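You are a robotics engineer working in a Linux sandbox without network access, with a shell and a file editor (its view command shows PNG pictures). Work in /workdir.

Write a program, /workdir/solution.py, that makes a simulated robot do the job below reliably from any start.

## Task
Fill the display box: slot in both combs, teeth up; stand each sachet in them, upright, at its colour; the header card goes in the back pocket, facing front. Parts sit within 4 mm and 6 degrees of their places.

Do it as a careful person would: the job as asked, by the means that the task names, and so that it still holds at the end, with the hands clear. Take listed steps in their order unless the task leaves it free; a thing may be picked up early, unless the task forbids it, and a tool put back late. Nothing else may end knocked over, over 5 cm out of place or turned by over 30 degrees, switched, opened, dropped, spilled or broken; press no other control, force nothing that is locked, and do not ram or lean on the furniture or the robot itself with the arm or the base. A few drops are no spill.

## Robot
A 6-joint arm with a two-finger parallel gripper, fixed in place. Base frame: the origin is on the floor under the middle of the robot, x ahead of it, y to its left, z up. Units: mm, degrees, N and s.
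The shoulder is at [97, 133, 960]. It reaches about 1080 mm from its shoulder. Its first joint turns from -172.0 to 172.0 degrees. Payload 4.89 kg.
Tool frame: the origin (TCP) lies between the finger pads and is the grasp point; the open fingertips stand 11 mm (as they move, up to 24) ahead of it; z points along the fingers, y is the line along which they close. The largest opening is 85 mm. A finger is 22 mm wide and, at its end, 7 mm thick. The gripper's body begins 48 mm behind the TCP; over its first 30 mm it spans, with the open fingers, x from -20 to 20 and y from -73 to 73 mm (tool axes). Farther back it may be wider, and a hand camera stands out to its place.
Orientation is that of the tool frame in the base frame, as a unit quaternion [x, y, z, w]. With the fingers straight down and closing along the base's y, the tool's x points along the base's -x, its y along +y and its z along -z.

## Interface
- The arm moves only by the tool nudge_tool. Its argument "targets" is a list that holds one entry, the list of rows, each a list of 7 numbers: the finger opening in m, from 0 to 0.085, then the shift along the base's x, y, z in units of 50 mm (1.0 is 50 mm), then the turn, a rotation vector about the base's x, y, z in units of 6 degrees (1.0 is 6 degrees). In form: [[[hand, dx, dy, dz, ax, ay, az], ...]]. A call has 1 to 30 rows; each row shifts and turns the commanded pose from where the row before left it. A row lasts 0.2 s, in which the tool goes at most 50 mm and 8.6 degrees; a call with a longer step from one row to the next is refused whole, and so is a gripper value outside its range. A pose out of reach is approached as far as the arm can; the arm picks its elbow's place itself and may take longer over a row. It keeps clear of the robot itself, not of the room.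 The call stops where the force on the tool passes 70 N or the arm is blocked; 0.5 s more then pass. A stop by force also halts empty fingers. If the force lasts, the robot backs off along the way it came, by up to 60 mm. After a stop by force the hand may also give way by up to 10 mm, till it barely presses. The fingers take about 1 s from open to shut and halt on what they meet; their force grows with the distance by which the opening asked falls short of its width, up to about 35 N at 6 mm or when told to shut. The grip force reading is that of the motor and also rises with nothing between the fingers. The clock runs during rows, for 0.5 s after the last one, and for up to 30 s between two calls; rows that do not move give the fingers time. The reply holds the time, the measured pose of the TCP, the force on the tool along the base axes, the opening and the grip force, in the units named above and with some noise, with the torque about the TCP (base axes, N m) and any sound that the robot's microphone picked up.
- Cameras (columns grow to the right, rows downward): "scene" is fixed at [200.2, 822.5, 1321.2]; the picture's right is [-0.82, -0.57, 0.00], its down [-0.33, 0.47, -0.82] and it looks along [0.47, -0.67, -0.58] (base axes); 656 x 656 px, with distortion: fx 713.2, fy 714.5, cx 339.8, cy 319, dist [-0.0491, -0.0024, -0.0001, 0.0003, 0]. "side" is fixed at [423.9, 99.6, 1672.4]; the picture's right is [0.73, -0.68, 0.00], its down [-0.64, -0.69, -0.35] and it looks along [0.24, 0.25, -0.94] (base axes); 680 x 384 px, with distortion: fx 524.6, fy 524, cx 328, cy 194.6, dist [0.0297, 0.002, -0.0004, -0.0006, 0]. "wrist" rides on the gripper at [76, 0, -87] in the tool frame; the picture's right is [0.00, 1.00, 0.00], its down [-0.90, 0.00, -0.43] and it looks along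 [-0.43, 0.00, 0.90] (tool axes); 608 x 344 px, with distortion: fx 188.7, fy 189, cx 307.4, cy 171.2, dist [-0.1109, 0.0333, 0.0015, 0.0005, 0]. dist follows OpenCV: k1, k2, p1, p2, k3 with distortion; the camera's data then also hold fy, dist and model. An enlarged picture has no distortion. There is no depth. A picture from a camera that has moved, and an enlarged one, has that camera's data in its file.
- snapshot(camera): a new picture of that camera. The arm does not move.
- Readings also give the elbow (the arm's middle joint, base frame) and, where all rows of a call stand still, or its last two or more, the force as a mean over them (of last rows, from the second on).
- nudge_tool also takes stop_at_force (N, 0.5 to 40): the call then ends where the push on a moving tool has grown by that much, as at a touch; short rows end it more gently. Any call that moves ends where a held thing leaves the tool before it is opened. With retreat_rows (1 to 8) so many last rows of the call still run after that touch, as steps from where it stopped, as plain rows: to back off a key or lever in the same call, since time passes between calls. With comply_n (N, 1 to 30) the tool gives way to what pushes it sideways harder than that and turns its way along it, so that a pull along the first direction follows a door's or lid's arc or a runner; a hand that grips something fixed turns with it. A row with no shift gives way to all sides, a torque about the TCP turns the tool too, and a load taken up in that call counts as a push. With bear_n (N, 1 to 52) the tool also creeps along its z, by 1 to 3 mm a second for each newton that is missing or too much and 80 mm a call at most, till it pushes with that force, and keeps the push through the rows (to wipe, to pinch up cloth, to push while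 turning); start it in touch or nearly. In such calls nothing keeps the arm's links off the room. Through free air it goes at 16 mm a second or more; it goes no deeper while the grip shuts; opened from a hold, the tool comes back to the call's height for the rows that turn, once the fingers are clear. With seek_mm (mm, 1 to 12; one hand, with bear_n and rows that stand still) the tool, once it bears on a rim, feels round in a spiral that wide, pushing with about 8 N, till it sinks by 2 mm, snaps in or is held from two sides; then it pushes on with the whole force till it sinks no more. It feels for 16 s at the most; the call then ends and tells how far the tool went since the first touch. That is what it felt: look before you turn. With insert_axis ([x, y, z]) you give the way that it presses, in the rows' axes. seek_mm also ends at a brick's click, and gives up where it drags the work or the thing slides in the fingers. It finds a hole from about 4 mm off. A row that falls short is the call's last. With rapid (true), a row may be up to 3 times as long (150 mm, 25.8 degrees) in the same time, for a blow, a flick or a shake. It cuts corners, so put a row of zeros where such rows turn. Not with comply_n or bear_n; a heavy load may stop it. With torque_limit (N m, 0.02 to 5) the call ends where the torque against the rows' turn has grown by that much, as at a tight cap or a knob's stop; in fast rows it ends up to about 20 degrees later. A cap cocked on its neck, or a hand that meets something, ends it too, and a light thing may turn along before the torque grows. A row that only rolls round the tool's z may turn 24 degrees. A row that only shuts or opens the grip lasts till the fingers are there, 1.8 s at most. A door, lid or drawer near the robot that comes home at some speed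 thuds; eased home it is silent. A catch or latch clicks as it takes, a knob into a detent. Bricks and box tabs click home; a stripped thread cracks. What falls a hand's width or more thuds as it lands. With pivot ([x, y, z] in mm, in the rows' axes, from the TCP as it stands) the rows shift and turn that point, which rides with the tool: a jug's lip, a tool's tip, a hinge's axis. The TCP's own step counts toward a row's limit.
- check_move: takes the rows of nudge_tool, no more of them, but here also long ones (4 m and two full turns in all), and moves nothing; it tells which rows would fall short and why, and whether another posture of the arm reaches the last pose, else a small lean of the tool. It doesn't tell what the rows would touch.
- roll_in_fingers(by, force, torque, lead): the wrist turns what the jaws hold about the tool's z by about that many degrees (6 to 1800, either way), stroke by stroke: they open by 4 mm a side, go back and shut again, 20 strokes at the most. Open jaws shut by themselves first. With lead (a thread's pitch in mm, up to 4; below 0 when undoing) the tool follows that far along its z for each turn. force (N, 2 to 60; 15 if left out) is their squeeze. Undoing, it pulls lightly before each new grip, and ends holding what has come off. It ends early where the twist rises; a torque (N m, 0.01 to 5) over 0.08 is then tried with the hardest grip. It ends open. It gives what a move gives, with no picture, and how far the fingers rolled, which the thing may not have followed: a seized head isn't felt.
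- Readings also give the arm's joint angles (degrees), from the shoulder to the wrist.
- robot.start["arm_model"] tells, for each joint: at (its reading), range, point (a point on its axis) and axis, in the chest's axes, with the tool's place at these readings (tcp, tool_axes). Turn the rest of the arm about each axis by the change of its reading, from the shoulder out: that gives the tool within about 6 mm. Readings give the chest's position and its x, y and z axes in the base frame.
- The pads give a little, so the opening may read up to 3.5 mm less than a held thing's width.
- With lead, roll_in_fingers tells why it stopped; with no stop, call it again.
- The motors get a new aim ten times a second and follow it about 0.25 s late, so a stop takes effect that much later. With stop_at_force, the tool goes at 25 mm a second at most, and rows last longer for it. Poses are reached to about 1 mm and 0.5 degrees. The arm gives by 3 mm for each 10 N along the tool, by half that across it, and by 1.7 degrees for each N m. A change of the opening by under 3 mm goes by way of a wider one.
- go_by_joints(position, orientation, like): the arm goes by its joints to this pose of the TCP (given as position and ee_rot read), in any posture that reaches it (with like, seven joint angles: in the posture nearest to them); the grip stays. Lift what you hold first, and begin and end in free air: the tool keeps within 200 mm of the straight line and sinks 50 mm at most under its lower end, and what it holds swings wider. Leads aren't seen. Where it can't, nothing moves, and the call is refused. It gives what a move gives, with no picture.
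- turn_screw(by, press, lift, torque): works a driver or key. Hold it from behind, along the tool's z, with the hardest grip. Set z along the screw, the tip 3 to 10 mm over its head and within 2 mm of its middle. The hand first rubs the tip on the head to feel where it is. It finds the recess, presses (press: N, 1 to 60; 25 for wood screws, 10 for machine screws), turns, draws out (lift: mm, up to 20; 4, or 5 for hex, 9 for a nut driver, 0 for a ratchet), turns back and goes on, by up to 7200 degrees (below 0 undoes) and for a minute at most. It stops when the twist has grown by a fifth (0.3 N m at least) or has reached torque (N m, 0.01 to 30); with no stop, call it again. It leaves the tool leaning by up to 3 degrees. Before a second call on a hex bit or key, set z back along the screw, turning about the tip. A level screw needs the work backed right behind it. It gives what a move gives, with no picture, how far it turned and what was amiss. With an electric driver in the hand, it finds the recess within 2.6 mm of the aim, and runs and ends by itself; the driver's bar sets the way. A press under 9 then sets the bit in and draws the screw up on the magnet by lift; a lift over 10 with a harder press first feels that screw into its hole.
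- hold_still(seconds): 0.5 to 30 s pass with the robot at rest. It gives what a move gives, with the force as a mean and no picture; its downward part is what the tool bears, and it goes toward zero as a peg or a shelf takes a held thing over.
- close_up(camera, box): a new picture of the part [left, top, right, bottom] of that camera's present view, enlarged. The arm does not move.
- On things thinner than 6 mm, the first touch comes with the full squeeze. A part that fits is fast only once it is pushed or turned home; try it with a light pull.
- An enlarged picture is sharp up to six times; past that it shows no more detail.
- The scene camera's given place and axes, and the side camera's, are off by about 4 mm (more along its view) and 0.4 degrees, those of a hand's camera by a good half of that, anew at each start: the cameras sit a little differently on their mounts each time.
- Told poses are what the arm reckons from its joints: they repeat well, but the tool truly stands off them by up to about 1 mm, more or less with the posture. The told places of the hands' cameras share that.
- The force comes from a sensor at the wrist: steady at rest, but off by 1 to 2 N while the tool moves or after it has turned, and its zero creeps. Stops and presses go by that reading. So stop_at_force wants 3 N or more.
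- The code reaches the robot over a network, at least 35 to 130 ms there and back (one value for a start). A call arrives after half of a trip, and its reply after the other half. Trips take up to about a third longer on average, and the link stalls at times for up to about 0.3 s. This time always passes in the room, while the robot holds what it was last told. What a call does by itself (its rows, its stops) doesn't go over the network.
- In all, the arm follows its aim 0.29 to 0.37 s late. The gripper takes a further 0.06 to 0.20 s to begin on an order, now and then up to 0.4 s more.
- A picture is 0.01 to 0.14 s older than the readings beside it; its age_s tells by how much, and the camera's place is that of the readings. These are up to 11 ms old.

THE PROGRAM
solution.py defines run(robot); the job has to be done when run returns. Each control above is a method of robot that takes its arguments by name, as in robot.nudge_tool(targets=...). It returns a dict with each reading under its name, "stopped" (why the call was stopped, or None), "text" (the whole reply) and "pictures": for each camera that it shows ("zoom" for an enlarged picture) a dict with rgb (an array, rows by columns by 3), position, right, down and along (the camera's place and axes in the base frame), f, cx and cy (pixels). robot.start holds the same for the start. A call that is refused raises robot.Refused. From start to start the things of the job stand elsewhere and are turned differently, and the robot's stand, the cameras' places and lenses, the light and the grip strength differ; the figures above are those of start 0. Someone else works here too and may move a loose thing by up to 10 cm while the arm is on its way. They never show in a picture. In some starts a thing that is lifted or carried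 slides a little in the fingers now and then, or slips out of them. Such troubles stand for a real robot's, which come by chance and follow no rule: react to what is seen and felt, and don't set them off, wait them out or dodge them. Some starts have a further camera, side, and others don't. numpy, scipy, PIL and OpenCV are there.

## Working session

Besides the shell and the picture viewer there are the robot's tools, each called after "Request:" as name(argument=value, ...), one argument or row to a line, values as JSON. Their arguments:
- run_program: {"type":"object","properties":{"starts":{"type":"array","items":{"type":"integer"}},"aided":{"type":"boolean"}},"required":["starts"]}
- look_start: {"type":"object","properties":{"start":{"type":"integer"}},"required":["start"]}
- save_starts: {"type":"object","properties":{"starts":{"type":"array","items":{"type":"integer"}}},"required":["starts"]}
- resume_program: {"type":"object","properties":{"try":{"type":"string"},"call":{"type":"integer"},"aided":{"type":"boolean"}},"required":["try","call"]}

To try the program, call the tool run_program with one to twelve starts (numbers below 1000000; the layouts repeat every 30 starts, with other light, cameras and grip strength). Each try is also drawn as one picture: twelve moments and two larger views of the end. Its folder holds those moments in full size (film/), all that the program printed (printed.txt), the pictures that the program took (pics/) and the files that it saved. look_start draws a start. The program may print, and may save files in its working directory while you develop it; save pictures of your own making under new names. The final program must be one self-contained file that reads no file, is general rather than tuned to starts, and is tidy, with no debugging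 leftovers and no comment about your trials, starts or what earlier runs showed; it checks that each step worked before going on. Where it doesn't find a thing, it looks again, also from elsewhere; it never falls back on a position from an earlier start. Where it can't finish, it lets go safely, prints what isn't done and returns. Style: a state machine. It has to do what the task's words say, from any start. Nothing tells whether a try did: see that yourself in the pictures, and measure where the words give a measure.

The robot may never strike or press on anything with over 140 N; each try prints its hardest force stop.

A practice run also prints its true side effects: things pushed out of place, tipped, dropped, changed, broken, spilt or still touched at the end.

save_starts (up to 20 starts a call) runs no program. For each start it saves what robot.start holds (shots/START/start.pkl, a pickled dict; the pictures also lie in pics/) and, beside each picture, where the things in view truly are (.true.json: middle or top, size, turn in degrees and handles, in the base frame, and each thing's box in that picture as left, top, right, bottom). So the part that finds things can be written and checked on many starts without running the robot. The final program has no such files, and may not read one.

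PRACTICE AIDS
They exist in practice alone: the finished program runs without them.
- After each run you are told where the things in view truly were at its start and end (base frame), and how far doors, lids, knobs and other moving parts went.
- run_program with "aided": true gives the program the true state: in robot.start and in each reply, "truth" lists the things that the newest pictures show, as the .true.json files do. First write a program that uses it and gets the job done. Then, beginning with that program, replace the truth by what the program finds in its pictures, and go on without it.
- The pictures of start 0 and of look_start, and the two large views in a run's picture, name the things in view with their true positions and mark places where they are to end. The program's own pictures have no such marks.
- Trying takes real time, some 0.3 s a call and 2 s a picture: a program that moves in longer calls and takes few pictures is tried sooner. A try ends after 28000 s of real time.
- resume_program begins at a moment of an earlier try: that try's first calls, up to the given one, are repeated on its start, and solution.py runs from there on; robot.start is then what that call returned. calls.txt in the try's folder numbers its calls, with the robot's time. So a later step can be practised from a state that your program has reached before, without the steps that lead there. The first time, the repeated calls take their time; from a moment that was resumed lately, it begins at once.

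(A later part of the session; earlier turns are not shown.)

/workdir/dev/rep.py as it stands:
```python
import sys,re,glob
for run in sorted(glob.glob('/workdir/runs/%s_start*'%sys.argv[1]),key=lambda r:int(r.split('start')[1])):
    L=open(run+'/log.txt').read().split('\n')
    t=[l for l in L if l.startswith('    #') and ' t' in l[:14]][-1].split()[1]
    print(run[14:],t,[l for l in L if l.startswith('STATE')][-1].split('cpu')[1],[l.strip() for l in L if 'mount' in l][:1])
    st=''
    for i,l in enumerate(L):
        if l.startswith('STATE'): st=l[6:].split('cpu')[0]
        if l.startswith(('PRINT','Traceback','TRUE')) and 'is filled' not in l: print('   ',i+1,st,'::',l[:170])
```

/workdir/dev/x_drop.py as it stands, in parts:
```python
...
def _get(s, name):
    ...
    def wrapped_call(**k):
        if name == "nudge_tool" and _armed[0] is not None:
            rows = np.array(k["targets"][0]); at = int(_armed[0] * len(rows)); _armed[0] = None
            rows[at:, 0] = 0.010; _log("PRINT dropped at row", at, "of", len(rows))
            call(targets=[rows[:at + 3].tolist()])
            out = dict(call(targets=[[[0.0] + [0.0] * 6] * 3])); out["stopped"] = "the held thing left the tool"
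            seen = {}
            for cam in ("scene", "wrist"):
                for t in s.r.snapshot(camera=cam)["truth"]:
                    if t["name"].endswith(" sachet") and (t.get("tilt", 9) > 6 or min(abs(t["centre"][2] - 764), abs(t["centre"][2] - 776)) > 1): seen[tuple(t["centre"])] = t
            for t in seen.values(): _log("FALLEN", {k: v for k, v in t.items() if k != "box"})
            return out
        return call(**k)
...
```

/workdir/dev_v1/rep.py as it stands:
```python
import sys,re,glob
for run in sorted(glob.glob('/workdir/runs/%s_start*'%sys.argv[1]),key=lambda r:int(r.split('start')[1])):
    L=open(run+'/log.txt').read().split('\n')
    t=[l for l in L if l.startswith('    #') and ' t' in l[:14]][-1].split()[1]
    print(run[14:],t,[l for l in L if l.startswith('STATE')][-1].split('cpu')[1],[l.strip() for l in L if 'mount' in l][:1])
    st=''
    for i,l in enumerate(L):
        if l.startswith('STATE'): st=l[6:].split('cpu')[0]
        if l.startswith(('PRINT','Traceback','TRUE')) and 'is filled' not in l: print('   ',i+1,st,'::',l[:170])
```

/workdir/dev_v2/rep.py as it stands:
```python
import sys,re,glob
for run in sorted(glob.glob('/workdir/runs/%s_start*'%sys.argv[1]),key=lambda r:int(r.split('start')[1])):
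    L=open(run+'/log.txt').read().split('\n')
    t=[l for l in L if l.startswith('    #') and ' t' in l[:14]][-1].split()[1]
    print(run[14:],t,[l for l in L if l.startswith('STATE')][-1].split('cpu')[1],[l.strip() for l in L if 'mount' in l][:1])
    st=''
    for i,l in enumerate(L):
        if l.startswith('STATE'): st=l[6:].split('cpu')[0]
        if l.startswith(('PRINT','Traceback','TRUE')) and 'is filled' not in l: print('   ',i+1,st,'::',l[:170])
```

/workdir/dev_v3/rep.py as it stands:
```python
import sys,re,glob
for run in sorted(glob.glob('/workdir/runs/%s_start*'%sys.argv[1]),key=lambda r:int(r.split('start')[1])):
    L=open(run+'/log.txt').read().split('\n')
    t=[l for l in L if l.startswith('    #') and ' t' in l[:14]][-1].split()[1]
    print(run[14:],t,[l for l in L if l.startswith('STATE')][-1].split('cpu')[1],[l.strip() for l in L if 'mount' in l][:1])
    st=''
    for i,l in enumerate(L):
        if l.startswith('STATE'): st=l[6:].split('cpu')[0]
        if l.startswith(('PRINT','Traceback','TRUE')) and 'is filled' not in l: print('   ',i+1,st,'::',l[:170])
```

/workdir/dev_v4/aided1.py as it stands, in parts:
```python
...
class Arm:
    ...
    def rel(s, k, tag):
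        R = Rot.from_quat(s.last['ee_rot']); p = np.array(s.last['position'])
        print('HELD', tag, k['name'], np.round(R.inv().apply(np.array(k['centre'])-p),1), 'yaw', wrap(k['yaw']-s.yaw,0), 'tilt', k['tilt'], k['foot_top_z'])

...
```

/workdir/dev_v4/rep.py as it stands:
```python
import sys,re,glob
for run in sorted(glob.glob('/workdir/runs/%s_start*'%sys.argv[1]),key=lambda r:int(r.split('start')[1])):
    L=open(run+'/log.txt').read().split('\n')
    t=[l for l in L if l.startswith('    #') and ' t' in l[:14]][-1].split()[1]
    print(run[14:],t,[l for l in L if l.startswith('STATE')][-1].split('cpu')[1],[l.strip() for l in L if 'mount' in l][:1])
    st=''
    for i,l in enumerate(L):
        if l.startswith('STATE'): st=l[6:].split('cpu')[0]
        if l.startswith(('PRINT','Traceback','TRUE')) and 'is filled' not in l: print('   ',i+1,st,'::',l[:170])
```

Request:
run_program(
  starts=[120,121,122,123,124,125,126,127],
  aided=true,
)

```text
start 120: the program ran to its end; ended at 958 s after 575 calls; force stops 0; side effects: none; picture: runs/026_start120/film.png
truly, at the start (base frame, mm): display box middle [722.0, 360.0, 748.0], turned -44.0 degrees; card comb middle [620.0, 261.0, 745.0], turned -45.0 degrees; card comb middle [646.0, 286.0, 745.0], turned -45.0 degrees; mint sachet middle [792.0, 175.0, 764.0], turned 46.0 degrees; mint sachet middle [507.0, 503.0, 764.0], turned 31.0 degrees; mint sachet middle [859.0, 111.0, 764.0], turned 46.0 degrees; chamomile sachet middle [539.0, 450.0, 764.0], turned 31.0 degrees; chamomile sachet middle [837.0, 132.0, 764.0], turned 46.0 degrees; chamomile sachet middle [491.0, 529.0, 764.0], turned 31.0 degrees; hibiscus sachet middle [814.0, 154.0, 764.0], turned 46.0 degrees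; hibiscus sachet middle [523.0, 476.0, 764.0], turned 31.0 degrees; hibiscus sachet middle [554.0, 423.0, 764.0], turned 31.0 degrees; header card middle [599.0, 571.0, 791.0], turned -60.0 degrees; sachet rack middle [523.0, 476.0, 734.0], turned -59.0 degrees; card rack middle [597.0, 570.0, 733.0], turned 30.0 degrees
truly, at the end (base frame, mm): display box middle [714.0, 369.0, 748.0], turned -45.0 degrees; card comb middle [733.0, 388.0, 745.0], turned -45.0 degrees; card comb middle [690.0, 345.0, 745.0], turned -45.0 degrees; mint sachet middle [670.0, 372.0, 769.0], turned 44.0 degrees; mint sachet middle [650.0, 427.0, 776.0], turned 45.0 degrees; mint sachet middle [783.0, 217.0, 738.0], turned 45.0 degrees; chamomile sachet middle [537.0, 451.0, 764.0], turned 31.0 degrees; chamomile sachet middle [838.0, 131.0, 764.0], turned 46.0 degrees; chamomile sachet middle [726.0, 353.0, 776.0], turned 46.0 degrees; hibiscus sachet middle [729.0, 329.0, 794.0], turned 43.0 degrees; hibiscus sachet middle [689.0, 376.0, 774.0], turned 46.0 degrees; hibiscus sachet middle [773.0, 307.0, 776.0], turned 45.0 degrees; header card middle [670.0, 617.0, 731.0], turned -60.0 degrees; comb rack middle [633.0, 273.0, 728.0], turned 45.0 degrees; sachet rack middle [828.0, 142.0, 734.0], turned -44.0 degrees; crimping iron cord middle [843.0, 575.0, 729.0]
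truly, parts that move: scale lid turns from 0 (shut) to 180 (open) degrees: 180 at the start, 180 to 180 on the way, 180 at the end; crimping iron jaw turns from 16 (shut) to 0 (open) degrees: 16 at the start, 16 to 16 on the way, 16 at the end

start 121: the program ran to its end; ended at 926 s after 550 calls; force stops 0; side effects: none; picture: runs/026_start121/film.png
truly, at the start (base frame, mm): display box middle [833.0, 386.0, 748.0], turned -47.0 degrees; card comb middle [701.0, 252.0, 745.0], turned -44.0 degrees; card comb middle [726.0, 278.0, 745.0], turned -44.0 degrees; mint sachet middle [841.0, 158.0, 764.0], turned 51.0 degrees; mint sachet middle [570.0, 445.0, 764.0], turned 43.0 degrees; mint sachet middle [913.0, 99.0, 764.0], turned 51.0 degrees; chamomile sachet middle [612.0, 399.0, 764.0], turned 43.0 degrees; chamomile sachet middle [889.0, 119.0, 764.0], turned 51.0 degrees; chamomile sachet middle [549.0, 467.0, 764.0], turned 43.0 degrees; hibiscus sachet middle [865.0, 138.0, 764.0], turned 51.0 degrees; hibiscus sachet middle [591.0, 422.0, 764.0], turned 43.0 degrees; hibiscus sachet middle [634.0, 377.0, 764.0], turned 43.0 degrees; header card middle [641.0, 526.0, 791.0], turned -63.0 degrees; sachet rack middle [591.0, 422.0, 734.0], turned -47.0 degrees; card rack middle [639.0, 525.0, 733.0], turned 27.0 degrees; comb rack middle [714.0, 265.0, 728.0], turned 46.0 degrees
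truly, at the end (base frame, mm): display box middle [852.0, 367.0, 748.0], turned -46.0 degrees; card comb middle [870.0, 385.0, 745.0], turned -46.0 degrees; card comb middle [827.0, 344.0, 745.0], turned -46.0 degrees; mint sachet middle [836.0, 377.0, 788.0], turned 45.0 degrees; mint sachet middle [771.0, 478.0, 775.0], turned 132.0 degrees; mint sachet middle [806.0, 410.0, 776.0], turned 44.0 degrees; chamomile sachet middle [748.0, 412.0, 798.0], turned 35.0 degrees; chamomile sachet middle [863.0, 349.0, 776.0], turned 44.0 degrees; chamomile sachet middle [547.0, 467.0, 764.0], turned 44.0 degrees; hibiscus sachet middle [893.0, 318.0, 776.0], turned 44.0 degrees; hibiscus sachet middle [610.0, 398.0, 768.0], turned 44.0 degrees; hibiscus sachet middle [634.0, 374.0, 772.0], turned 44.0 degrees; header card middle [717.0, 566.0, 729.0], turned -62.0 degrees; sachet rack middle [878.0, 128.0, 734.0], turned -39.0 degrees; comb rack middle [714.0, 266.0, 728.0], turned 46.0 degrees; crimping iron plug middle [1135.0, 350.0, 764.0], turned -135.0 degrees
truly, parts that move: crimping iron jaw turns from 16 (shut) to 0 (open) degrees: 16 at the start, 16 to 16 on the way, 16 at the end

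start 122: the program ran to its end; ended at 646 s after 387 calls; force stops 0; side effects: none; picture: runs/026_start122/film.png
truly, at the start (base frame, mm): display box middle [766.0, 433.0, 748.0], turned -43.0 degrees; card comb middle [685.0, 291.0, 745.0], turned -45.0 degrees; card comb middle [711.0, 317.0, 745.0], turned -45.0 degrees; mint sachet middle [844.0, 306.0, 764.0], turned 56.0 degrees; mint sachet middle [557.0, 576.0, 764.0], turned 35.0 degrees; mint sachet middle [921.0, 254.0, 764.0], turned 56.0 degrees; chamomile sachet middle [592.0, 526.0, 764.0], turned 35.0 degrees; chamomile sachet middle [895.0, 271.0, 764.0], turned 56.0 degrees; chamomile sachet middle [539.0, 602.0, 764.0], turned 35.0 degrees; hibiscus sachet middle [870.0, 289.0, 764.0], turned 56.0 degrees; hibiscus sachet middle [575.0, 551.0, 764.0], turned 35.0 degrees; hibiscus sachet middle [610.0, 500.0, 764.0], turned 35.0 degrees; header card middle [642.0, 629.0, 791.0], turned -45.0 degrees
truly, at the end (base frame, mm): display box middle [765.0, 433.0, 748.0], turned -43.0 degrees; card comb middle [742.0, 408.0, 745.0], turned -43.0 degrees; card comb middle [783.0, 452.0, 745.0], turned -43.0 degrees; mint sachet middle [700.0, 490.0, 776.0], turned 46.0 degrees; mint sachet middle [558.0, 576.0, 764.0], turned 34.0 degrees; mint sachet middle [715.0, 475.0, 776.0], turned 46.0 degrees; chamomile sachet middle [748.0, 444.0, 776.0], turned 46.0 degrees; chamomile sachet middle [778.0, 416.0, 776.0], turned 46.0 degrees; chamomile sachet middle [745.0, 454.0, 800.0], turned 46.0 degrees; hibiscus sachet middle [795.0, 400.0, 776.0], turned 46.0 degrees; hibiscus sachet middle [761.0, 428.0, 776.0], turned 47.0 degrees; hibiscus sachet middle [810.0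, 385.0, 776.0], turned 47.0 degrees; header card middle [701.0, 688.0, 731.0], turned -45.0 degrees; sachet rack middle [886.0, 278.0, 734.0], turned -35.0 degrees; comb rack middle [697.0, 303.0, 728.0], turned 45.0 degrees; crimping iron plug middle [1064.0, 421.0, 764.0], turned -135.0 degrees
truly, parts that move: crimping iron jaw turns from 16 (shut) to 0 (open) degrees: 16 at the start, 16 to 16 on the way, 16 at the end

start 123: the program ran to its end; ended at 763 s after 453 calls; force stops 0; side effects: none; picture: runs/026_start123/film.png
truly, at the start (base frame, mm): display box middle [682.0, 446.0, 748.0], turned -39.0 degrees; card comb middle [633.0, 288.0, 745.0], turned -44.0 degrees; card comb middle [658.0, 314.0, 745.0], turned -44.0 degrees; mint sachet middle [769.0, 332.0, 764.0], turned 46.0 degrees; mint sachet middle [454.0, 586.0, 764.0], turned 39.0 degrees; mint sachet middle [835.0, 267.0, 764.0], turned 46.0 degrees; chamomile sachet middle [493.0, 537.0, 764.0], turned 39.0 degrees; chamomile sachet middle [813.0, 289.0, 764.0], turned 46.0 degrees; chamomile sachet middle [435.0, 610.0, 764.0], turned 39.0 degrees; hibiscus sachet middle [791.0, 310.0, 764.0], turned 46.0 degrees; hibiscus sachet middle [474.0, 562.0, 764.0], turned 39.0 degrees; hibiscus sachet middle [513.0, 513.0, 764.0], turned 39.0 degrees; header card middle [564.0, 656.0, 791.0], turned -43.0 degrees; sachet rack middle [474.0, 562.0, 734.0], turned -51.0 degrees
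truly, at the end (base frame, mm): display box middle [495.0, 590.0, 748.0], turned -102.0 degrees; card comb middle [521.0, 585.0, 745.0], turned -102.0 degrees; card comb middle [463.0, 597.0, 745.0], turned -102.0 degrees; mint sachet middle [481.0, 528.0, 776.0], turned -12.0 degrees; mint sachet middle [326.0, 653.0, 764.0], turned 80.0 degrees; mint sachet middle [506.0, 654.0, 776.0], turned -11.0 degrees; chamomile sachet middle [493.0, 593.0, 776.0], turned -12.0 degrees; chamomile sachet middle [489.0, 568.0, 776.0], turned -12.0 degrees; chamomile sachet middle [497.0, 612.0, 776.0], turned -11.0 degrees; hibiscus sachet middle [792.0, 310.0, 764.0], turned 46.0 degrees; hibiscus sachet middle [470.0, 565.0, 856.0], turned 39.0 degrees; hibiscus sachet middle [388.0, 603.0, 775.0], turned 18.0 degrees; header card middle [576.0, 785.0, 733.0], turned -58.0 degrees; sachet rack middle [358.0, 648.0, 734.0], turned -10.0 degrees; card rack middle [520.0, 739.0, 733.0], turned 46.0 degrees; leaf sack middle [731.0, 792.0, 908.0], turned -45.0 degrees
truly, parts that move: crimping iron jaw turns from 16 (shut) to 0 (open) degrees: 16 at the start, 16 to 16 on the way, 16 at the end

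start 124: the program ran to its end; ended at 810 s after 459 calls; force stops 0; side effects: none; picture: runs/026_start124/film.png
truly, at the start (base frame, mm): display box middle [824.0, 370.0, 748.0], turned -44.0 degrees; card comb middle [704.0, 274.0, 745.0], turned -43.0 degrees; card comb middle [729.0, 300.0, 745.0], turned -43.0 degrees; mint sachet middle [898.0, 224.0, 764.0], turned 56.0 degrees; mint sachet middle [557.0, 455.0, 764.0], turned 56.0 degrees; mint sachet middle [976.0, 172.0, 764.0], turned 56.0 degrees; chamomile sachet middle [608.0, 420.0, 764.0], turned 56.0 degrees; chamomile sachet middle [950.0, 189.0, 764.0], turned 56.0 degrees; chamomile sachet middle [531.0, 472.0, 764.0], turned 56.0 degrees; hibiscus sachet middle [924.0, 206.0, 764.0], turned 56.0 degrees; hibiscus sachet middle [583.0, 437.0, 764.0], turned 56.0 degrees; hibiscus sachet middle [634.0, 402.0, 764.0], turned 56.0 degrees; header card middle [653.0, 539.0, 791.0], turned -22.0 degrees; sachet rack middle [583.0, 437.0, 734.0], turned -34.0 degrees; card rack middle [653.0, 538.0, 733.0], turned 68.0 degrees
truly, at the end (base frame, mm): display box middle [822.0, 371.0, 748.0], turned -44.0 degrees; card comb middle [841.0, 390.0, 745.0], turned -44.0 degrees; card comb middle [799.0, 346.0, 745.0], turned -44.0 degrees; mint sachet middle [758.0, 428.0, 776.0], turned 46.0 degrees; mint sachet middle [774.0, 414.0, 776.0], turned 46.0 degrees; mint sachet middle [819.0, 367.0, 776.0], turned 46.0 degrees; chamomile sachet middle [807.0, 383.0, 776.0], turned 46.0 degrees; chamomile sachet middle [927.0, 205.0, 788.0], turned 57.0 degrees; chamomile sachet middle [696.0, 412.0, 753.0], turned 49.0 degrees; hibiscus sachet middle [922.0, 207.0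, 764.0], turned 57.0 degrees; hibiscus sachet middle [851.0, 338.0, 776.0], turned 46.0 degrees; hibiscus sachet middle [775.0, 365.0, 797.0], turned 51.0 degrees; header card middle [684.0, 617.0, 731.0], turned -22.0 degrees; sachet rack middle [936.0, 199.0, 734.0], turned -33.0 degrees; comb rack middle [716.0, 287.0, 728.0], turned 47.0 degrees; crimping iron plug middle [1135.0, 350.0, 764.0], turned -135.0 degrees
truly, parts that move: crimping iron jaw turns from 16 (shut) to 0 (open) degrees: 16 at the start, 16 to 16 on the way, 16 at the end

start 125: the program ran to its end; ended at 703 s after 397 calls; force stops 0; side effects: none; picture: runs/026_start125/film.png
truly, at the start (base frame, mm): display box middle [870.0, 417.0, 748.0], turned -45.0 degrees; card comb middle [749.0, 333.0, 745.0], turned -40.0 degrees; card comb middle [772.0, 361.0, 745.0], turned -40.0 degrees; mint sachet middle [910.0, 238.0, 764.0], turned 33.0 degrees; mint sachet middle [612.0, 539.0, 764.0], turned 20.0 degrees; mint sachet middle [960.0, 159.0, 764.0], turned 33.0 degrees; chamomile sachet middle [634.0, 481.0, 764.0], turned 20.0 degrees; chamomile sachet middle [944.0, 185.0, 764.0], turned 33.0 degrees; chamomile sachet middle [601.0, 568.0, 764.0], turned 20.0 degrees; hibiscus sachet middle [927.0, 212.0, 764.0], turned 33.0 degrees; hibiscus sachet middle [623.0, 510.0, 764.0], turned 20.0 degrees; hibiscus sachet middle [645.0, 452.0, 764.0], turned 20.0 degrees; header card middle [712.0, 595.0, 791.0], turned -34.0 degrees
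truly, at the end (base frame, mm): display box middle [870.0, 418.0, 748.0], turned -45.0 degrees; card comb middle [888.0, 437.0, 745.0], turned -45.0 degrees; card comb middle [846.0, 394.0, 745.0], turned -45.0 degrees; mint sachet middle [822.0, 462.0, 776.0], turned 45.0 degrees; mint sachet middle [809.0, 476.0, 776.0], turned 45.0 degrees; mint sachet middle [786.0, 306.0, 739.0], turned 94.0 degrees; chamomile sachet middle [867.0, 416.0, 776.0], turned 45.0 degrees; chamomile sachet middle [852.0, 431.0, 776.0], turned 45.0 degrees; chamomile sachet middle [787.0, 523.0, 755.0], turned 134.0 degrees; hibiscus sachet middle [913.0, 369.0, 776.0], turned 45.0 degrees; hibiscus sachet middle [898.0, 384.0, 776.0], turned 45.0 degrees; hibiscus sachet middle [668.0, 407.0, 744.0], turned 21.0 degrees; header card middle [758.0, 666.0, 732.0], turned -34.0 degrees; comb rack middle [761.0, 348.0, 728.0], turned 50.0 degrees; sachet rack middle [938.0, 195.0, 734.0], turned -58.0 degrees; crimping iron plug middle [1170.0, 385.0, 764.0], turned -135.0 degrees
truly, parts that move: crimping iron jaw turns from 16 (shut) to 0 (open) degrees: 16 at the start, 16 to 16 on the way, 16 at the end

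start 126: the program ran to its end; ended at 781 s after 466 calls; force stops 0; side effects: none; picture: runs/026_start126/film.png
truly, at the start (base frame, mm): display box middle [799.0, 417.0, 748.0], turned -45.0 degrees; card comb middle [722.0, 297.0, 745.0], turned -41.0 degrees; card comb middle [746.0, 324.0, 745.0], turned -41.0 degrees; mint sachet middle [870.0, 247.0, 764.0], turned 40.0 degrees; mint sachet middle [531.0, 488.0, 764.0], turned 50.0 degrees; mint sachet middle [930.0, 175.0, 764.0], turned 40.0 degrees; chamomile sachet middle [578.0, 448.0, 764.0], turned 50.0 degrees; chamomile sachet middle [910.0, 199.0, 764.0], turned 40.0 degrees; chamomile sachet middle [507.0, 508.0, 764.0], turned 50.0 degrees; hibiscus sachet middle [890.0, 223.0, 764.0], turned 40.0 degrees; hibiscus sachet middle [554.0, 468.0, 764.0], turned 50.0 degrees; hibiscus sachet middle [602.0, 428.0, 764.0], turned 50.0 degrees; header card middle [653.0, 557.0, 791.0], turned -36.0 degrees
truly, at the end (base frame, mm): display box middle [857.0, 396.0, 748.0], turned -44.0 degrees; card comb middle [875.0, 414.0, 745.0], turned -44.0 degrees; card comb middle [833.0, 371.0, 745.0], turned -44.0 degrees; mint sachet middle [825.0, 421.0, 776.0], turned 46.0 degrees; mint sachet middle [792.0, 453.0, 776.0], turned 46.0 degrees; mint sachet middle [807.0, 439.0, 776.0], turned 46.0 degrees; chamomile sachet middle [853.0, 380.0, 819.0], turned 47.0 degrees; chamomile sachet middle [871.0, 377.0, 776.0], turned 46.0 degrees; chamomile sachet middle [840.0, 407.0, 776.0], turned 46.0 degrees; hibiscus sachet middle [885.0, 363.0, 776.0], turned 45.0 degrees; hibiscus sachet middle [794.0, 397.0, 802.0], turned 47.0 degrees; hibiscus sachet middle [733.0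, 358.0, 786.0], turned -15.0 degrees; header card middle [652.0, 557.0, 791.0], turned -36.0 degrees; sachet rack middle [902.0, 209.0, 734.0], turned -51.0 degrees; comb rack middle [734.0, 310.0, 728.0], turned 49.0 degrees; crimping iron plug middle [1100.0, 385.0, 764.0], turned -135.0 degrees
truly, parts that move: crimping iron jaw turns from 16 (shut) to 0 (open) degrees: 16 at the start, 16 to 16 on the way, 16 at the end

start 127: the program ran to its end; ended at 719 s after 421 calls; force stops 0; side effects: none; picture: runs/026_start127/film.png
truly, at the start (base frame, mm): display box middle [725.0, 357.0, 748.0], turned -47.0 degrees; card comb middle [605.0, 261.0, 745.0], turned -50.0 degrees; card comb middle [633.0, 284.0, 745.0], turned -50.0 degrees; mint sachet middle [762.0, 155.0, 764.0], turned 60.0 degrees; mint sachet middle [474.0, 478.0, 764.0], turned 48.0 degrees; mint sachet middle [842.0, 108.0, 764.0], turned 60.0 degrees; chamomile sachet middle [519.0, 436.0, 764.0], turned 48.0 degrees; chamomile sachet middle [815.0, 124.0, 764.0], turned 60.0 degrees; chamomile sachet middle [451.0, 499.0, 764.0], turned 48.0 degrees; hibiscus sachet middle [789.0, 139.0, 764.0], turned 60.0 degrees; hibiscus sachet middle [497.0, 457.0, 764.0], turned 48.0 degrees; hibiscus sachet middle [542.0, 415.0, 764.0], turned 48.0 degrees; header card middle [581.0, 504.0, 791.0], turned -45.0 degrees; sachet rack middle [497.0, 457.0, 734.0], turned -42.0 degrees; card rack middle [580.0, 502.0, 733.0], turned 45.0 degrees; comb rack middle [619.0, 272.0, 728.0], turned 40.0 degrees
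truly, at the end (base frame, mm): display box middle [723.0, 360.0, 748.0], turned -47.0 degrees; card comb middle [698.0, 337.0, 745.0], turned -47.0 degrees; card comb middle [742.0, 378.0, 745.0], turned -47.0 degrees; mint sachet middle [639.0, 258.0, 739.0], turned 105.0 degrees; mint sachet middle [661.0, 420.0, 776.0], turned 43.0 degrees; mint sachet middle [675.0, 405.0, 776.0], turned 43.0 degrees; chamomile sachet middle [722.0, 357.0, 776.0], turned 43.0 degrees; chamomile sachet middle [705.0, 373.0, 776.0], turned 43.0 degrees; chamomile sachet middle [620.0, 420.0, 756.0], turned 43.0 degrees; hibiscus sachet middle [771.0, 234.0, 761.0], turned 29.0 degrees; hibiscus sachet middle [757.0, 305.0, 806.0], turned 43.0 degrees; hibiscus sachet middle [765.0, 309.0, 776.0], turned 43.0 degrees; header card middle [640.0, 565.0, 731.0], turned -45.0 degrees; comb rack middle [619.0, 272.0, 728.0], turned 40.0 degrees; sachet rack middle [803.0, 131.0, 734.0], turned -30.0 degrees; crimping iron plug middle [1029.0, 315.0, 764.0], turned -135.0 degrees
truly, parts that move: crimping iron jaw turns from 16 (shut) to 0 (open) degrees: 16 at the start, 16 to 16 on the way, 16 at the end
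```

```bash
cd /workdir/dev; for r in $(ls -d ../runs/026_*); do echo $r; grep -E "^FALLEN|dropped at" $r/log.txt | sed -E "s/FALLEN \{'name': '(\w+) sachet', 'centre': /\1 /; s/'size': \[115.0, 5.0, 80.0\], //; s/\.0//g; s/'//g; s/foot_top_z/z/; s/PRINT dropped at //" | awk '/^row/{printf "\n  %s:", $0; next} !($0 in s){s[$0]=1; printf " %s", $0}'; echo; done | grep -v '^$' | cut -c1-230; python3 rep.py 026 | cut -c1-150 | grep -A32 start123 | uniq -f2 -c
```

```text
../runs/026_start120
  row 6 of 10: mint [673, 367, 769], yaw: 45, tilt: 90, z: [765, 772]}
  row 3 of 11: mint [675, 366, 769], yaw: 45, tilt: 90, z: [765, 772]} mint [783, 217, 738], yaw: 45, tilt: 116, z: [718, 759]}
  row 0 of 9: mint [783, 217, 738], yaw: 45, tilt: 116, z: [718, 758]}
  row 5 of 7: mint [674, 366, 769], yaw: 45, tilt: 90, z: [765, 772]} hibiscus [740, 322, 795], yaw: 46, tilt: 47, z: [765, 824]}
  row 6 of 10: mint [669, 372, 769], yaw: 44, tilt: 90, z: [765, 772]} hibiscus [729, 329, 794], yaw: 44, tilt: 39, z: [757, 831]} hibiscus [690, 371, 798], yaw: 41, tilt: 49, z: [770, 827]} hibiscus [688, 377, 774], yaw: 46, tilt
../runs/026_start121
  row 4 of 7: mint [774, 482, 776], yaw: 133, tilt: 90, z: [719, 832]}
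  row 7 of 9: mint [798, 402, 797], yaw: 39, tilt: 17, z: [750, 845]} mint [771, 478, 775], yaw: 132, tilt: 90, z: [719, 831]}
  row 4 of 8: mint [836, 375, 789], yaw: 46, tilt: 18, z: [733, 844]} chamomile [762, 373, 803], yaw: 48, tilt: 23, z: [759, 846]}
  row 1 of 10: mint [836, 377, 788], yaw: 45, tilt: 18, z: [733, 844]} chamomile [770, 386, 799], yaw: 51, tilt: 29, z: [745, 852]} hibiscus [611, 397, 770], yaw: 43, tilt: 55, z: [745, 795]}
../runs/026_start122
  row 0 of 8:
  row 0 of 8:
  row 8 of 10: chamomile [749, 449, 805], yaw: 47, tilt: 15, z: [766, 845]}
  row 7 of 9: chamomile [745, 454, 801], yaw: 47, tilt: 31, z: [765, 836]}
../runs/026_start123
  row 1 of 7: mint [470, 568, 785], yaw: 39, tilt: 24, z: [748, 823]}
  row 3 of 7: mint [727, 407, 787], yaw: 49, tilt: 18, z: [732, 843]} mint [470, 567, 785], yaw: 39, tilt: 25, z: [747, 822]}
  row 0 of 8: mint [727, 408, 787], yaw: 49, tilt: 18, z: [731, 843]}
  row 5 of 7: mint [706, 433, 786], yaw: 45, tilt: 17, z: [731, 842]} hibiscus [666, 453, 806], yaw: 47, tilt: 9, z: [766, 846]}
../runs/026_start124
  row 7 of 11:
  row 5 of 10: chamomile [696, 412, 753], yaw: 49, tilt: 37, z: [719, 787]}
  row 1 of 8: chamomile [936, 200, 785], yaw: 56, tilt: 25, z: [748, 822]}
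  row 4 of 9: hibiscus [775, 365, 797], yaw: 51, tilt: 29, z: [740, 853]}
../runs/026_start125
  row 5 of 11: mint [786, 306, 739], yaw: 94, tilt: 90, z: [736, 741]}
  row 4 of 10: chamomile [787, 523, 755], yaw: 134, tilt: 91, z: [718, 791]}
  row 1 of 9: chamomile [787, 523, 754], yaw: 134, tilt: 91, z: [718, 790]} hibiscus [668, 407, 744], yaw: 21, tilt: 100, z: [734, 754]}
../runs/026_start126
  row 0 of 8:
  row 0 of 8:
  row 6 of 8: chamomile [768, 420, 806], yaw: 45, tilt: 9, z: [766, 846]}
  row 6 of 10: chamomile [766, 423, 802], yaw: 45, tilt: 22, z: [764, 841]} hibiscus [740, 407, 829], yaw: 44, tilt: 57, z: [805, 854]}
  row 6 of 11: chamomile [853, 380, 819], yaw: 47, tilt: 90, z: [816, 821]} hibiscus [794, 397, 802], yaw: 47, tilt: 21, z: [763, 842]} hibiscus [734, 358, 786], yaw: -15, tilt: 90, z: [735, 837]}
../runs/026_start127
  row 4 of 10: mint [639, 258, 739], yaw: 105, tilt: 90, z: [736, 741]}
  row 5 of 10: chamomile [620, 419, 756], yaw: 43, tilt: 27, z: [720, 793]}
  row 2 of 7: hibiscus [771, 234, 761], yaw: 29, tilt: 71, z: [740, 783]}
  row 9 of 11: chamomile [620, 420, 756], yaw: 43, tilt: 27, z: [720, 793]} hibiscus [771, 234, 761], yaw: 29, tilt: 71, z: [740, 782]} hibiscus [757, 305, 806], yaw: 43, tilt: 6, z: [766, 846]}
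      1 026_start123 t763  77 ['mount [-2.49, -0.57, -1.59, 0.25, -0.06, -0.19]']
      1     205 carry green sachet | green sachet in slot 1  :: PRINT dropped at row 1 of 7
      1     209 carry green sachet | green sachet in slot 1  :: PRINT carry: the held thing left the tool
      1     289 approach green sachet | green sachet in slot 1  :: PRINT approach: the green sachet is not where it was
      1     396 carry green sachet | green sachet in slot 3  :: PRINT dropped at row 3 of 7
      1     401 carry green sachet | green sachet in slot 3  :: PRINT carry: the held thing left the tool
      1     477 approach green sachet | green sachet in slot 3  :: PRINT approach: the green sachet is not where it was
      1     605 carry yellow sachet | yellow sachet in slot 5  :: PRINT dropped at row 0 of 8
      1     609 carry yellow sachet | yellow sachet in slot 5  :: PRINT carry: the held thing left the tool
      1     770 carry red sachet | red sachet in slot 7  :: PRINT dropped at row 5 of 7
      1     775 carry red sachet | red sachet in slot 7  :: PRINT carry: the held thing left the tool
      6     901 insert red sachet | red sachet in slot 8  :: PRINT the red sachet caught on the way in
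      1     965 put_back red sachet | red sachet in slot 8  :: PRINT put_back: the arm fell short of its aim
      1     968 recover red sachet | red sachet in slot 8  :: PRINT recover: the arm fell short of its aim
      1     977 put_back red sachet | red sachet in slot 8  :: PRINT put_back: the arm fell short of its aim
      1     980 recover red sachet | red sachet in slot 8  :: PRINT recover: the arm fell short of its aim
      1     989 put_back red sachet | red sachet in slot 8  :: PRINT put_back: the arm fell short of its aim
      1     992 recover red sachet | red sachet in slot 8  :: PRINT recover: the arm fell short of its aim
      1     1001 put_back red sachet | red sachet in slot 8  :: PRINT put_back: the arm fell short of its aim
      1     1004 recover red sachet | red sachet in slot 8  :: PRINT recover: the arm fell short of its aim
      1     1013 put_back red sachet | red sachet in slot 8  :: PRINT put_back: the arm fell short of its aim
      1     1016 recover red sachet | red sachet in slot 8  :: PRINT recover: the arm fell short of its aim
      1     1025 put_back red sachet | red sachet in slot 8  :: PRINT put_back: the arm fell short of its aim
      1     1028 recover red sachet | red sachet in slot 8  :: PRINT recover: the arm fell short of its aim
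      1     1037 put_back red sachet | red sachet in slot 8  :: PRINT put_back: the arm fell short of its aim
      1     1040 recover red sachet | red sachet in slot 8  :: PRINT recover: the arm fell short of its aim
      1     1049 put_back red sachet | red sachet in slot 8  :: PRINT put_back: the arm fell short of its aim
      1     1052 recover red sachet | red sachet in slot 8  :: PRINT recover: the arm fell short of its aim
```

View /workdir/runs/026_start123/film.png

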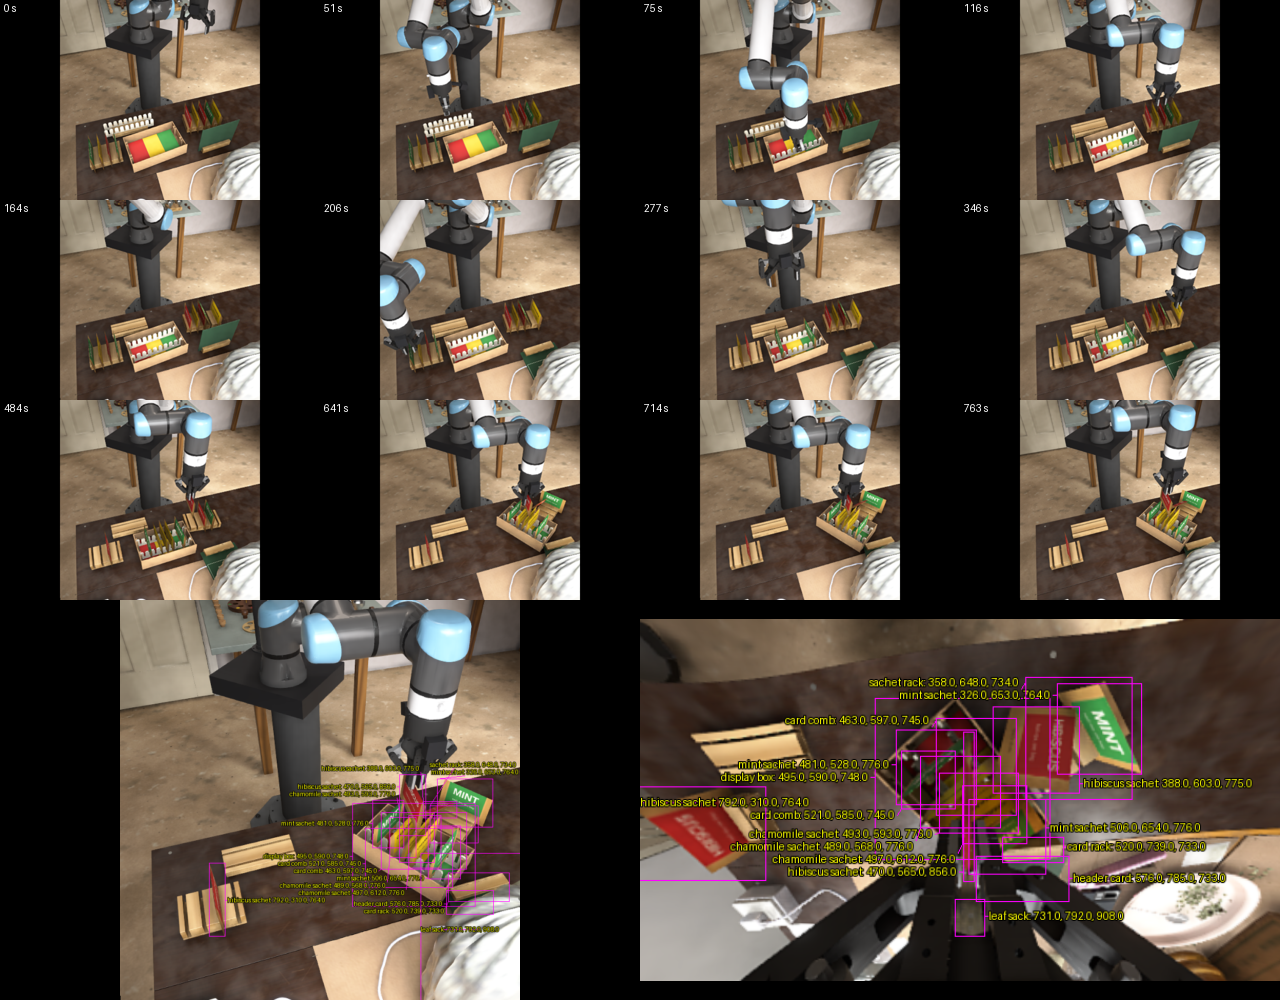

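```bash
cd /workdir/dev; sed -n '893,902p;950,982p' ../runs/026_start123/log.txt | grep -v miss | cut -c1-250; tail -22 ../runs/026_start123/log.txt | cut -c1-200 | head -14
```

```text
STATE insert red sachet | red sachet in slot 8 cpu 76
    #350 t576 n7 d[  0.3   0.8 -56. ] -> [723.8, 419.7, 860.2] F[1.0, -1.4, -0.2] T[0.15, 0.07, 0.0] w5.3 q7 -23 
    #351 shot 118 f 378
  fit display box v1 agree 0.83 colour 0.84 moved [-1.3  0.1  0.   0.   0.  -0.1] err [-0.5  0.5  0.7] yaw -0.2 tilt 0/0.0
    #352 t577 n1 d[-1.   0.9  0. ] -> [722.4, 420.2, 859.9] F[1.4, -1.1, -0.4] T[0.09, 0.15, -0.01] w5.3 q7 -23 
    #353 t580 n22 d[  0.1   0.1 -25.9] -> [722.5, 420.5, 849.9] F[0.7, 0.5, 0.8] T[-0.13, 0.03, 0.0] w5.3 q7 -23 stopped in row 13: the force on the tool changed by as much as was asked; the commanded pose now lies on the r
PRINT the red sachet caught on the way in
    #354 t581 n2 d[ 0.3  0.1 10.4] -> [723.3, 421.0, 859.9] F[-0.4, 0.2, -0.4] T[-0.01, -0.03, -0.02] w5.3 q7 -23 
    #376 shot 123 f 378
  fit display box v1 agree 0.88 colour 0.83 moved [-3.4  0.6  0.  -0.   0.   0.1] err [-0.2  0.3  0.8] yaw 0.3 tilt 0/0.0
    #377 t608 n1 d[-4.6 -0.1  0.1] -> [706.3, 430.2, 860.4] F[1.3, -0.2, 0.3] T[-0.02, 0.17, 0.01] w5.3 q7 -21 
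    #378 t610 n22 d[  0.1  -0.  -26. ] -> [706.9, 430.0, 851.1] F[0.1, 0.5, 1.8] T[-0.11, -0.08, 0.02] w5.3 q7 -21 stopped in row 11: the force on the tool changed by as much as was asked; the commanded pose now lies on the r
PRINT the red sachet caught on the way in
    #379 t611 n1 d[-0.3  0.   9.2] -> [706.0, 429.8, 860.1] F[-0.8, 0.4, 0.1] T[-0.09, -0.14, -0.01] w5.3 q7 -22 
STATE put_back red sachet | red sachet in slot 8 cpu 77
    #380 t614 n11 d[-236.2  133.6   42.7] -> [469.5, 563.1, 904.4] F[0.0, -4.5, 4.3] T[-0.2, -0.21, -0.19] w5.3 q7 4 
    #381 t615 n8 d[  0.2   0.1 -70.4] -> [469.0, 562.8, 903.1] F[-0.5, -2.7, 1.1] T[-0.18, -0.09, -0.13] w5.3 q7 4 stopped in row 2: the force on the tool changed by as much as was asked; the commanded pose now lies on the ro
    #382 t617 n30 d[  0.7   0.4 -58.9] -> [469.3, 562.5, 900.8] F[-0.6, -3.3, 1.8] T[-0.25, -0.12, -0.12] w5.3 q7 4 stopped in row 4: the force on the tool changed by as much as was asked; the commanded pose now lies on the ro
    #383 t619 n8 d[  0.4   1.9 -67.8] -> [471.9, 569.3, 856.7] F[-0.1, 1.8, 48.1] T[-0.02, -0.01, -0.02] w5.3 q7 4 
PRINT put_back: the arm fell short of its aim
STATE recover red sachet | red sachet in slot 8 cpu 77
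    #384 t621 n5 d[ 0.   0.  63.6] -> [469.9, 566.3, 895.6] F[0.0, 0.4, -0.9] T[-0.04, -0.01, 0.01] w5.3 q7 3 
PRINT recover: the arm fell short of its aim
STATE recover red sachet | red sachet in slot 8 cpu 77
    #385 t622 n2 d[ 0.   0.  24.7] -> [470.2, 566.2, 920.8] F[0.1, 0.2, -1.1] T[-0.01, 0.0, 0.0] w5.3 q7 3 
STATE go_on red sachet | red sachet in slot 8 cpu 77
STATE put_back red sachet | red sachet in slot 8 cpu 77
    #386 t628 n30 d[  0.2  -1.3 -59.7] -> [470.6, 565.9, 860.2] F[0.4, 0.4, 0.4] T[-0.05, 0.07, 0.02] w5.3 q7 4 
    #387 t630 n30 d[  0.2  -1.3 -59.7] -> [470.6, 565.9, 858.9] F[-0.4, -1.0, 1.0] T[0.17, -0.11, -0.01] w5.3 q7 4 stopped in row 4: the force on the tool changed by as much as was asked; the commanded pose now lies on the ro
    #388 t631 n4 d[ -0.9  -1.5 -25.9] -> [471.2, 567.4, 857.0] F[-3.2, -0.2, 47.7] T[0.18, 0.05, -0.05] w5.3 q7 4 
PRINT put_back: the arm fell short of its aim
STATE recover red sachet | red sachet in slot 8 cpu 77
    #389 t633 n5 d[ 0.   0.  63.3] -> [469.1, 564.2, 896.8] F[0.3, 0.0, -0.1] T[0.0, 0.05, -0.02] w5.3 q7 4 
PRINT recover: the arm fell short of its aim
STATE recover red sachet | red sachet in slot 8 cpu 77
    #390 t634 n2 d[ 0.   0.  23.5] -> [469.0, 564.2, 920.0] F[-0.3, -0.8, -0.4] T[0.12, -0.03, -0.03] w5.3 q7 4 
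    #440 t759 n30 d[  0.    0.  -89.9] -> [470.3, 564.6, 857.6] F[0.2, 0.0, 3.0] T[0.04, -0.04, 0.0] w5.3 q7 4 stopped in row 16: the force on the tool changed by as much as was asked; the commanded p
    #441 t761 n3 d[0. 0. 0.] -> [469.5, 564.0, 857.6] F[-0.2, -0.1, -0.2] T[0.0, 0.0, 0.01] w7.9 q7 4 
    #442 t762 n4 d[ 0.3  0.5 50. ] -> [470.4, 564.6, 907.2] F[-0.1, 0.1, -0.3] T[-0.06, 0.0, -0.02] w7.9 q7 4 
      miss [ 0.2 -0.3  0.4] [-0.08, 0.22, -0.0]
    #443 t763 n1 d[ 0.  -0.3 12.8] -> [470.5, 564.6, 920.0] F[0.6, 0.1, 0.5] T[-0.04, 0.1, 0.0] w7.9 q7 4 
      miss [-0.1 -0.1  0.3] [-0.04, 0.11, -0.0]
STATE report red sachet | red sachet in slot 8 cpu 77
PRINT Not done: green sachet in slot 1, green sachet in slot 3, red sachet in slot 7, red sachet in slot 8, red sachet in slot 9
    #444 shot 124 f 689
    #445 shot 125 f 189
  final back comb [-0.5  0.5  0. ] tilt 0 yaw 0.0
  final front comb [-0.2  1.2  0. ] tilt 0 yaw 0.0
  final green sachet in slot 1 [  1.5 -20.7   0. ] tilt 0 yaw 1.0
  final green sachet in slot 2 [1.5 0.7 0. ] tilt 0 yaw 1.0
```

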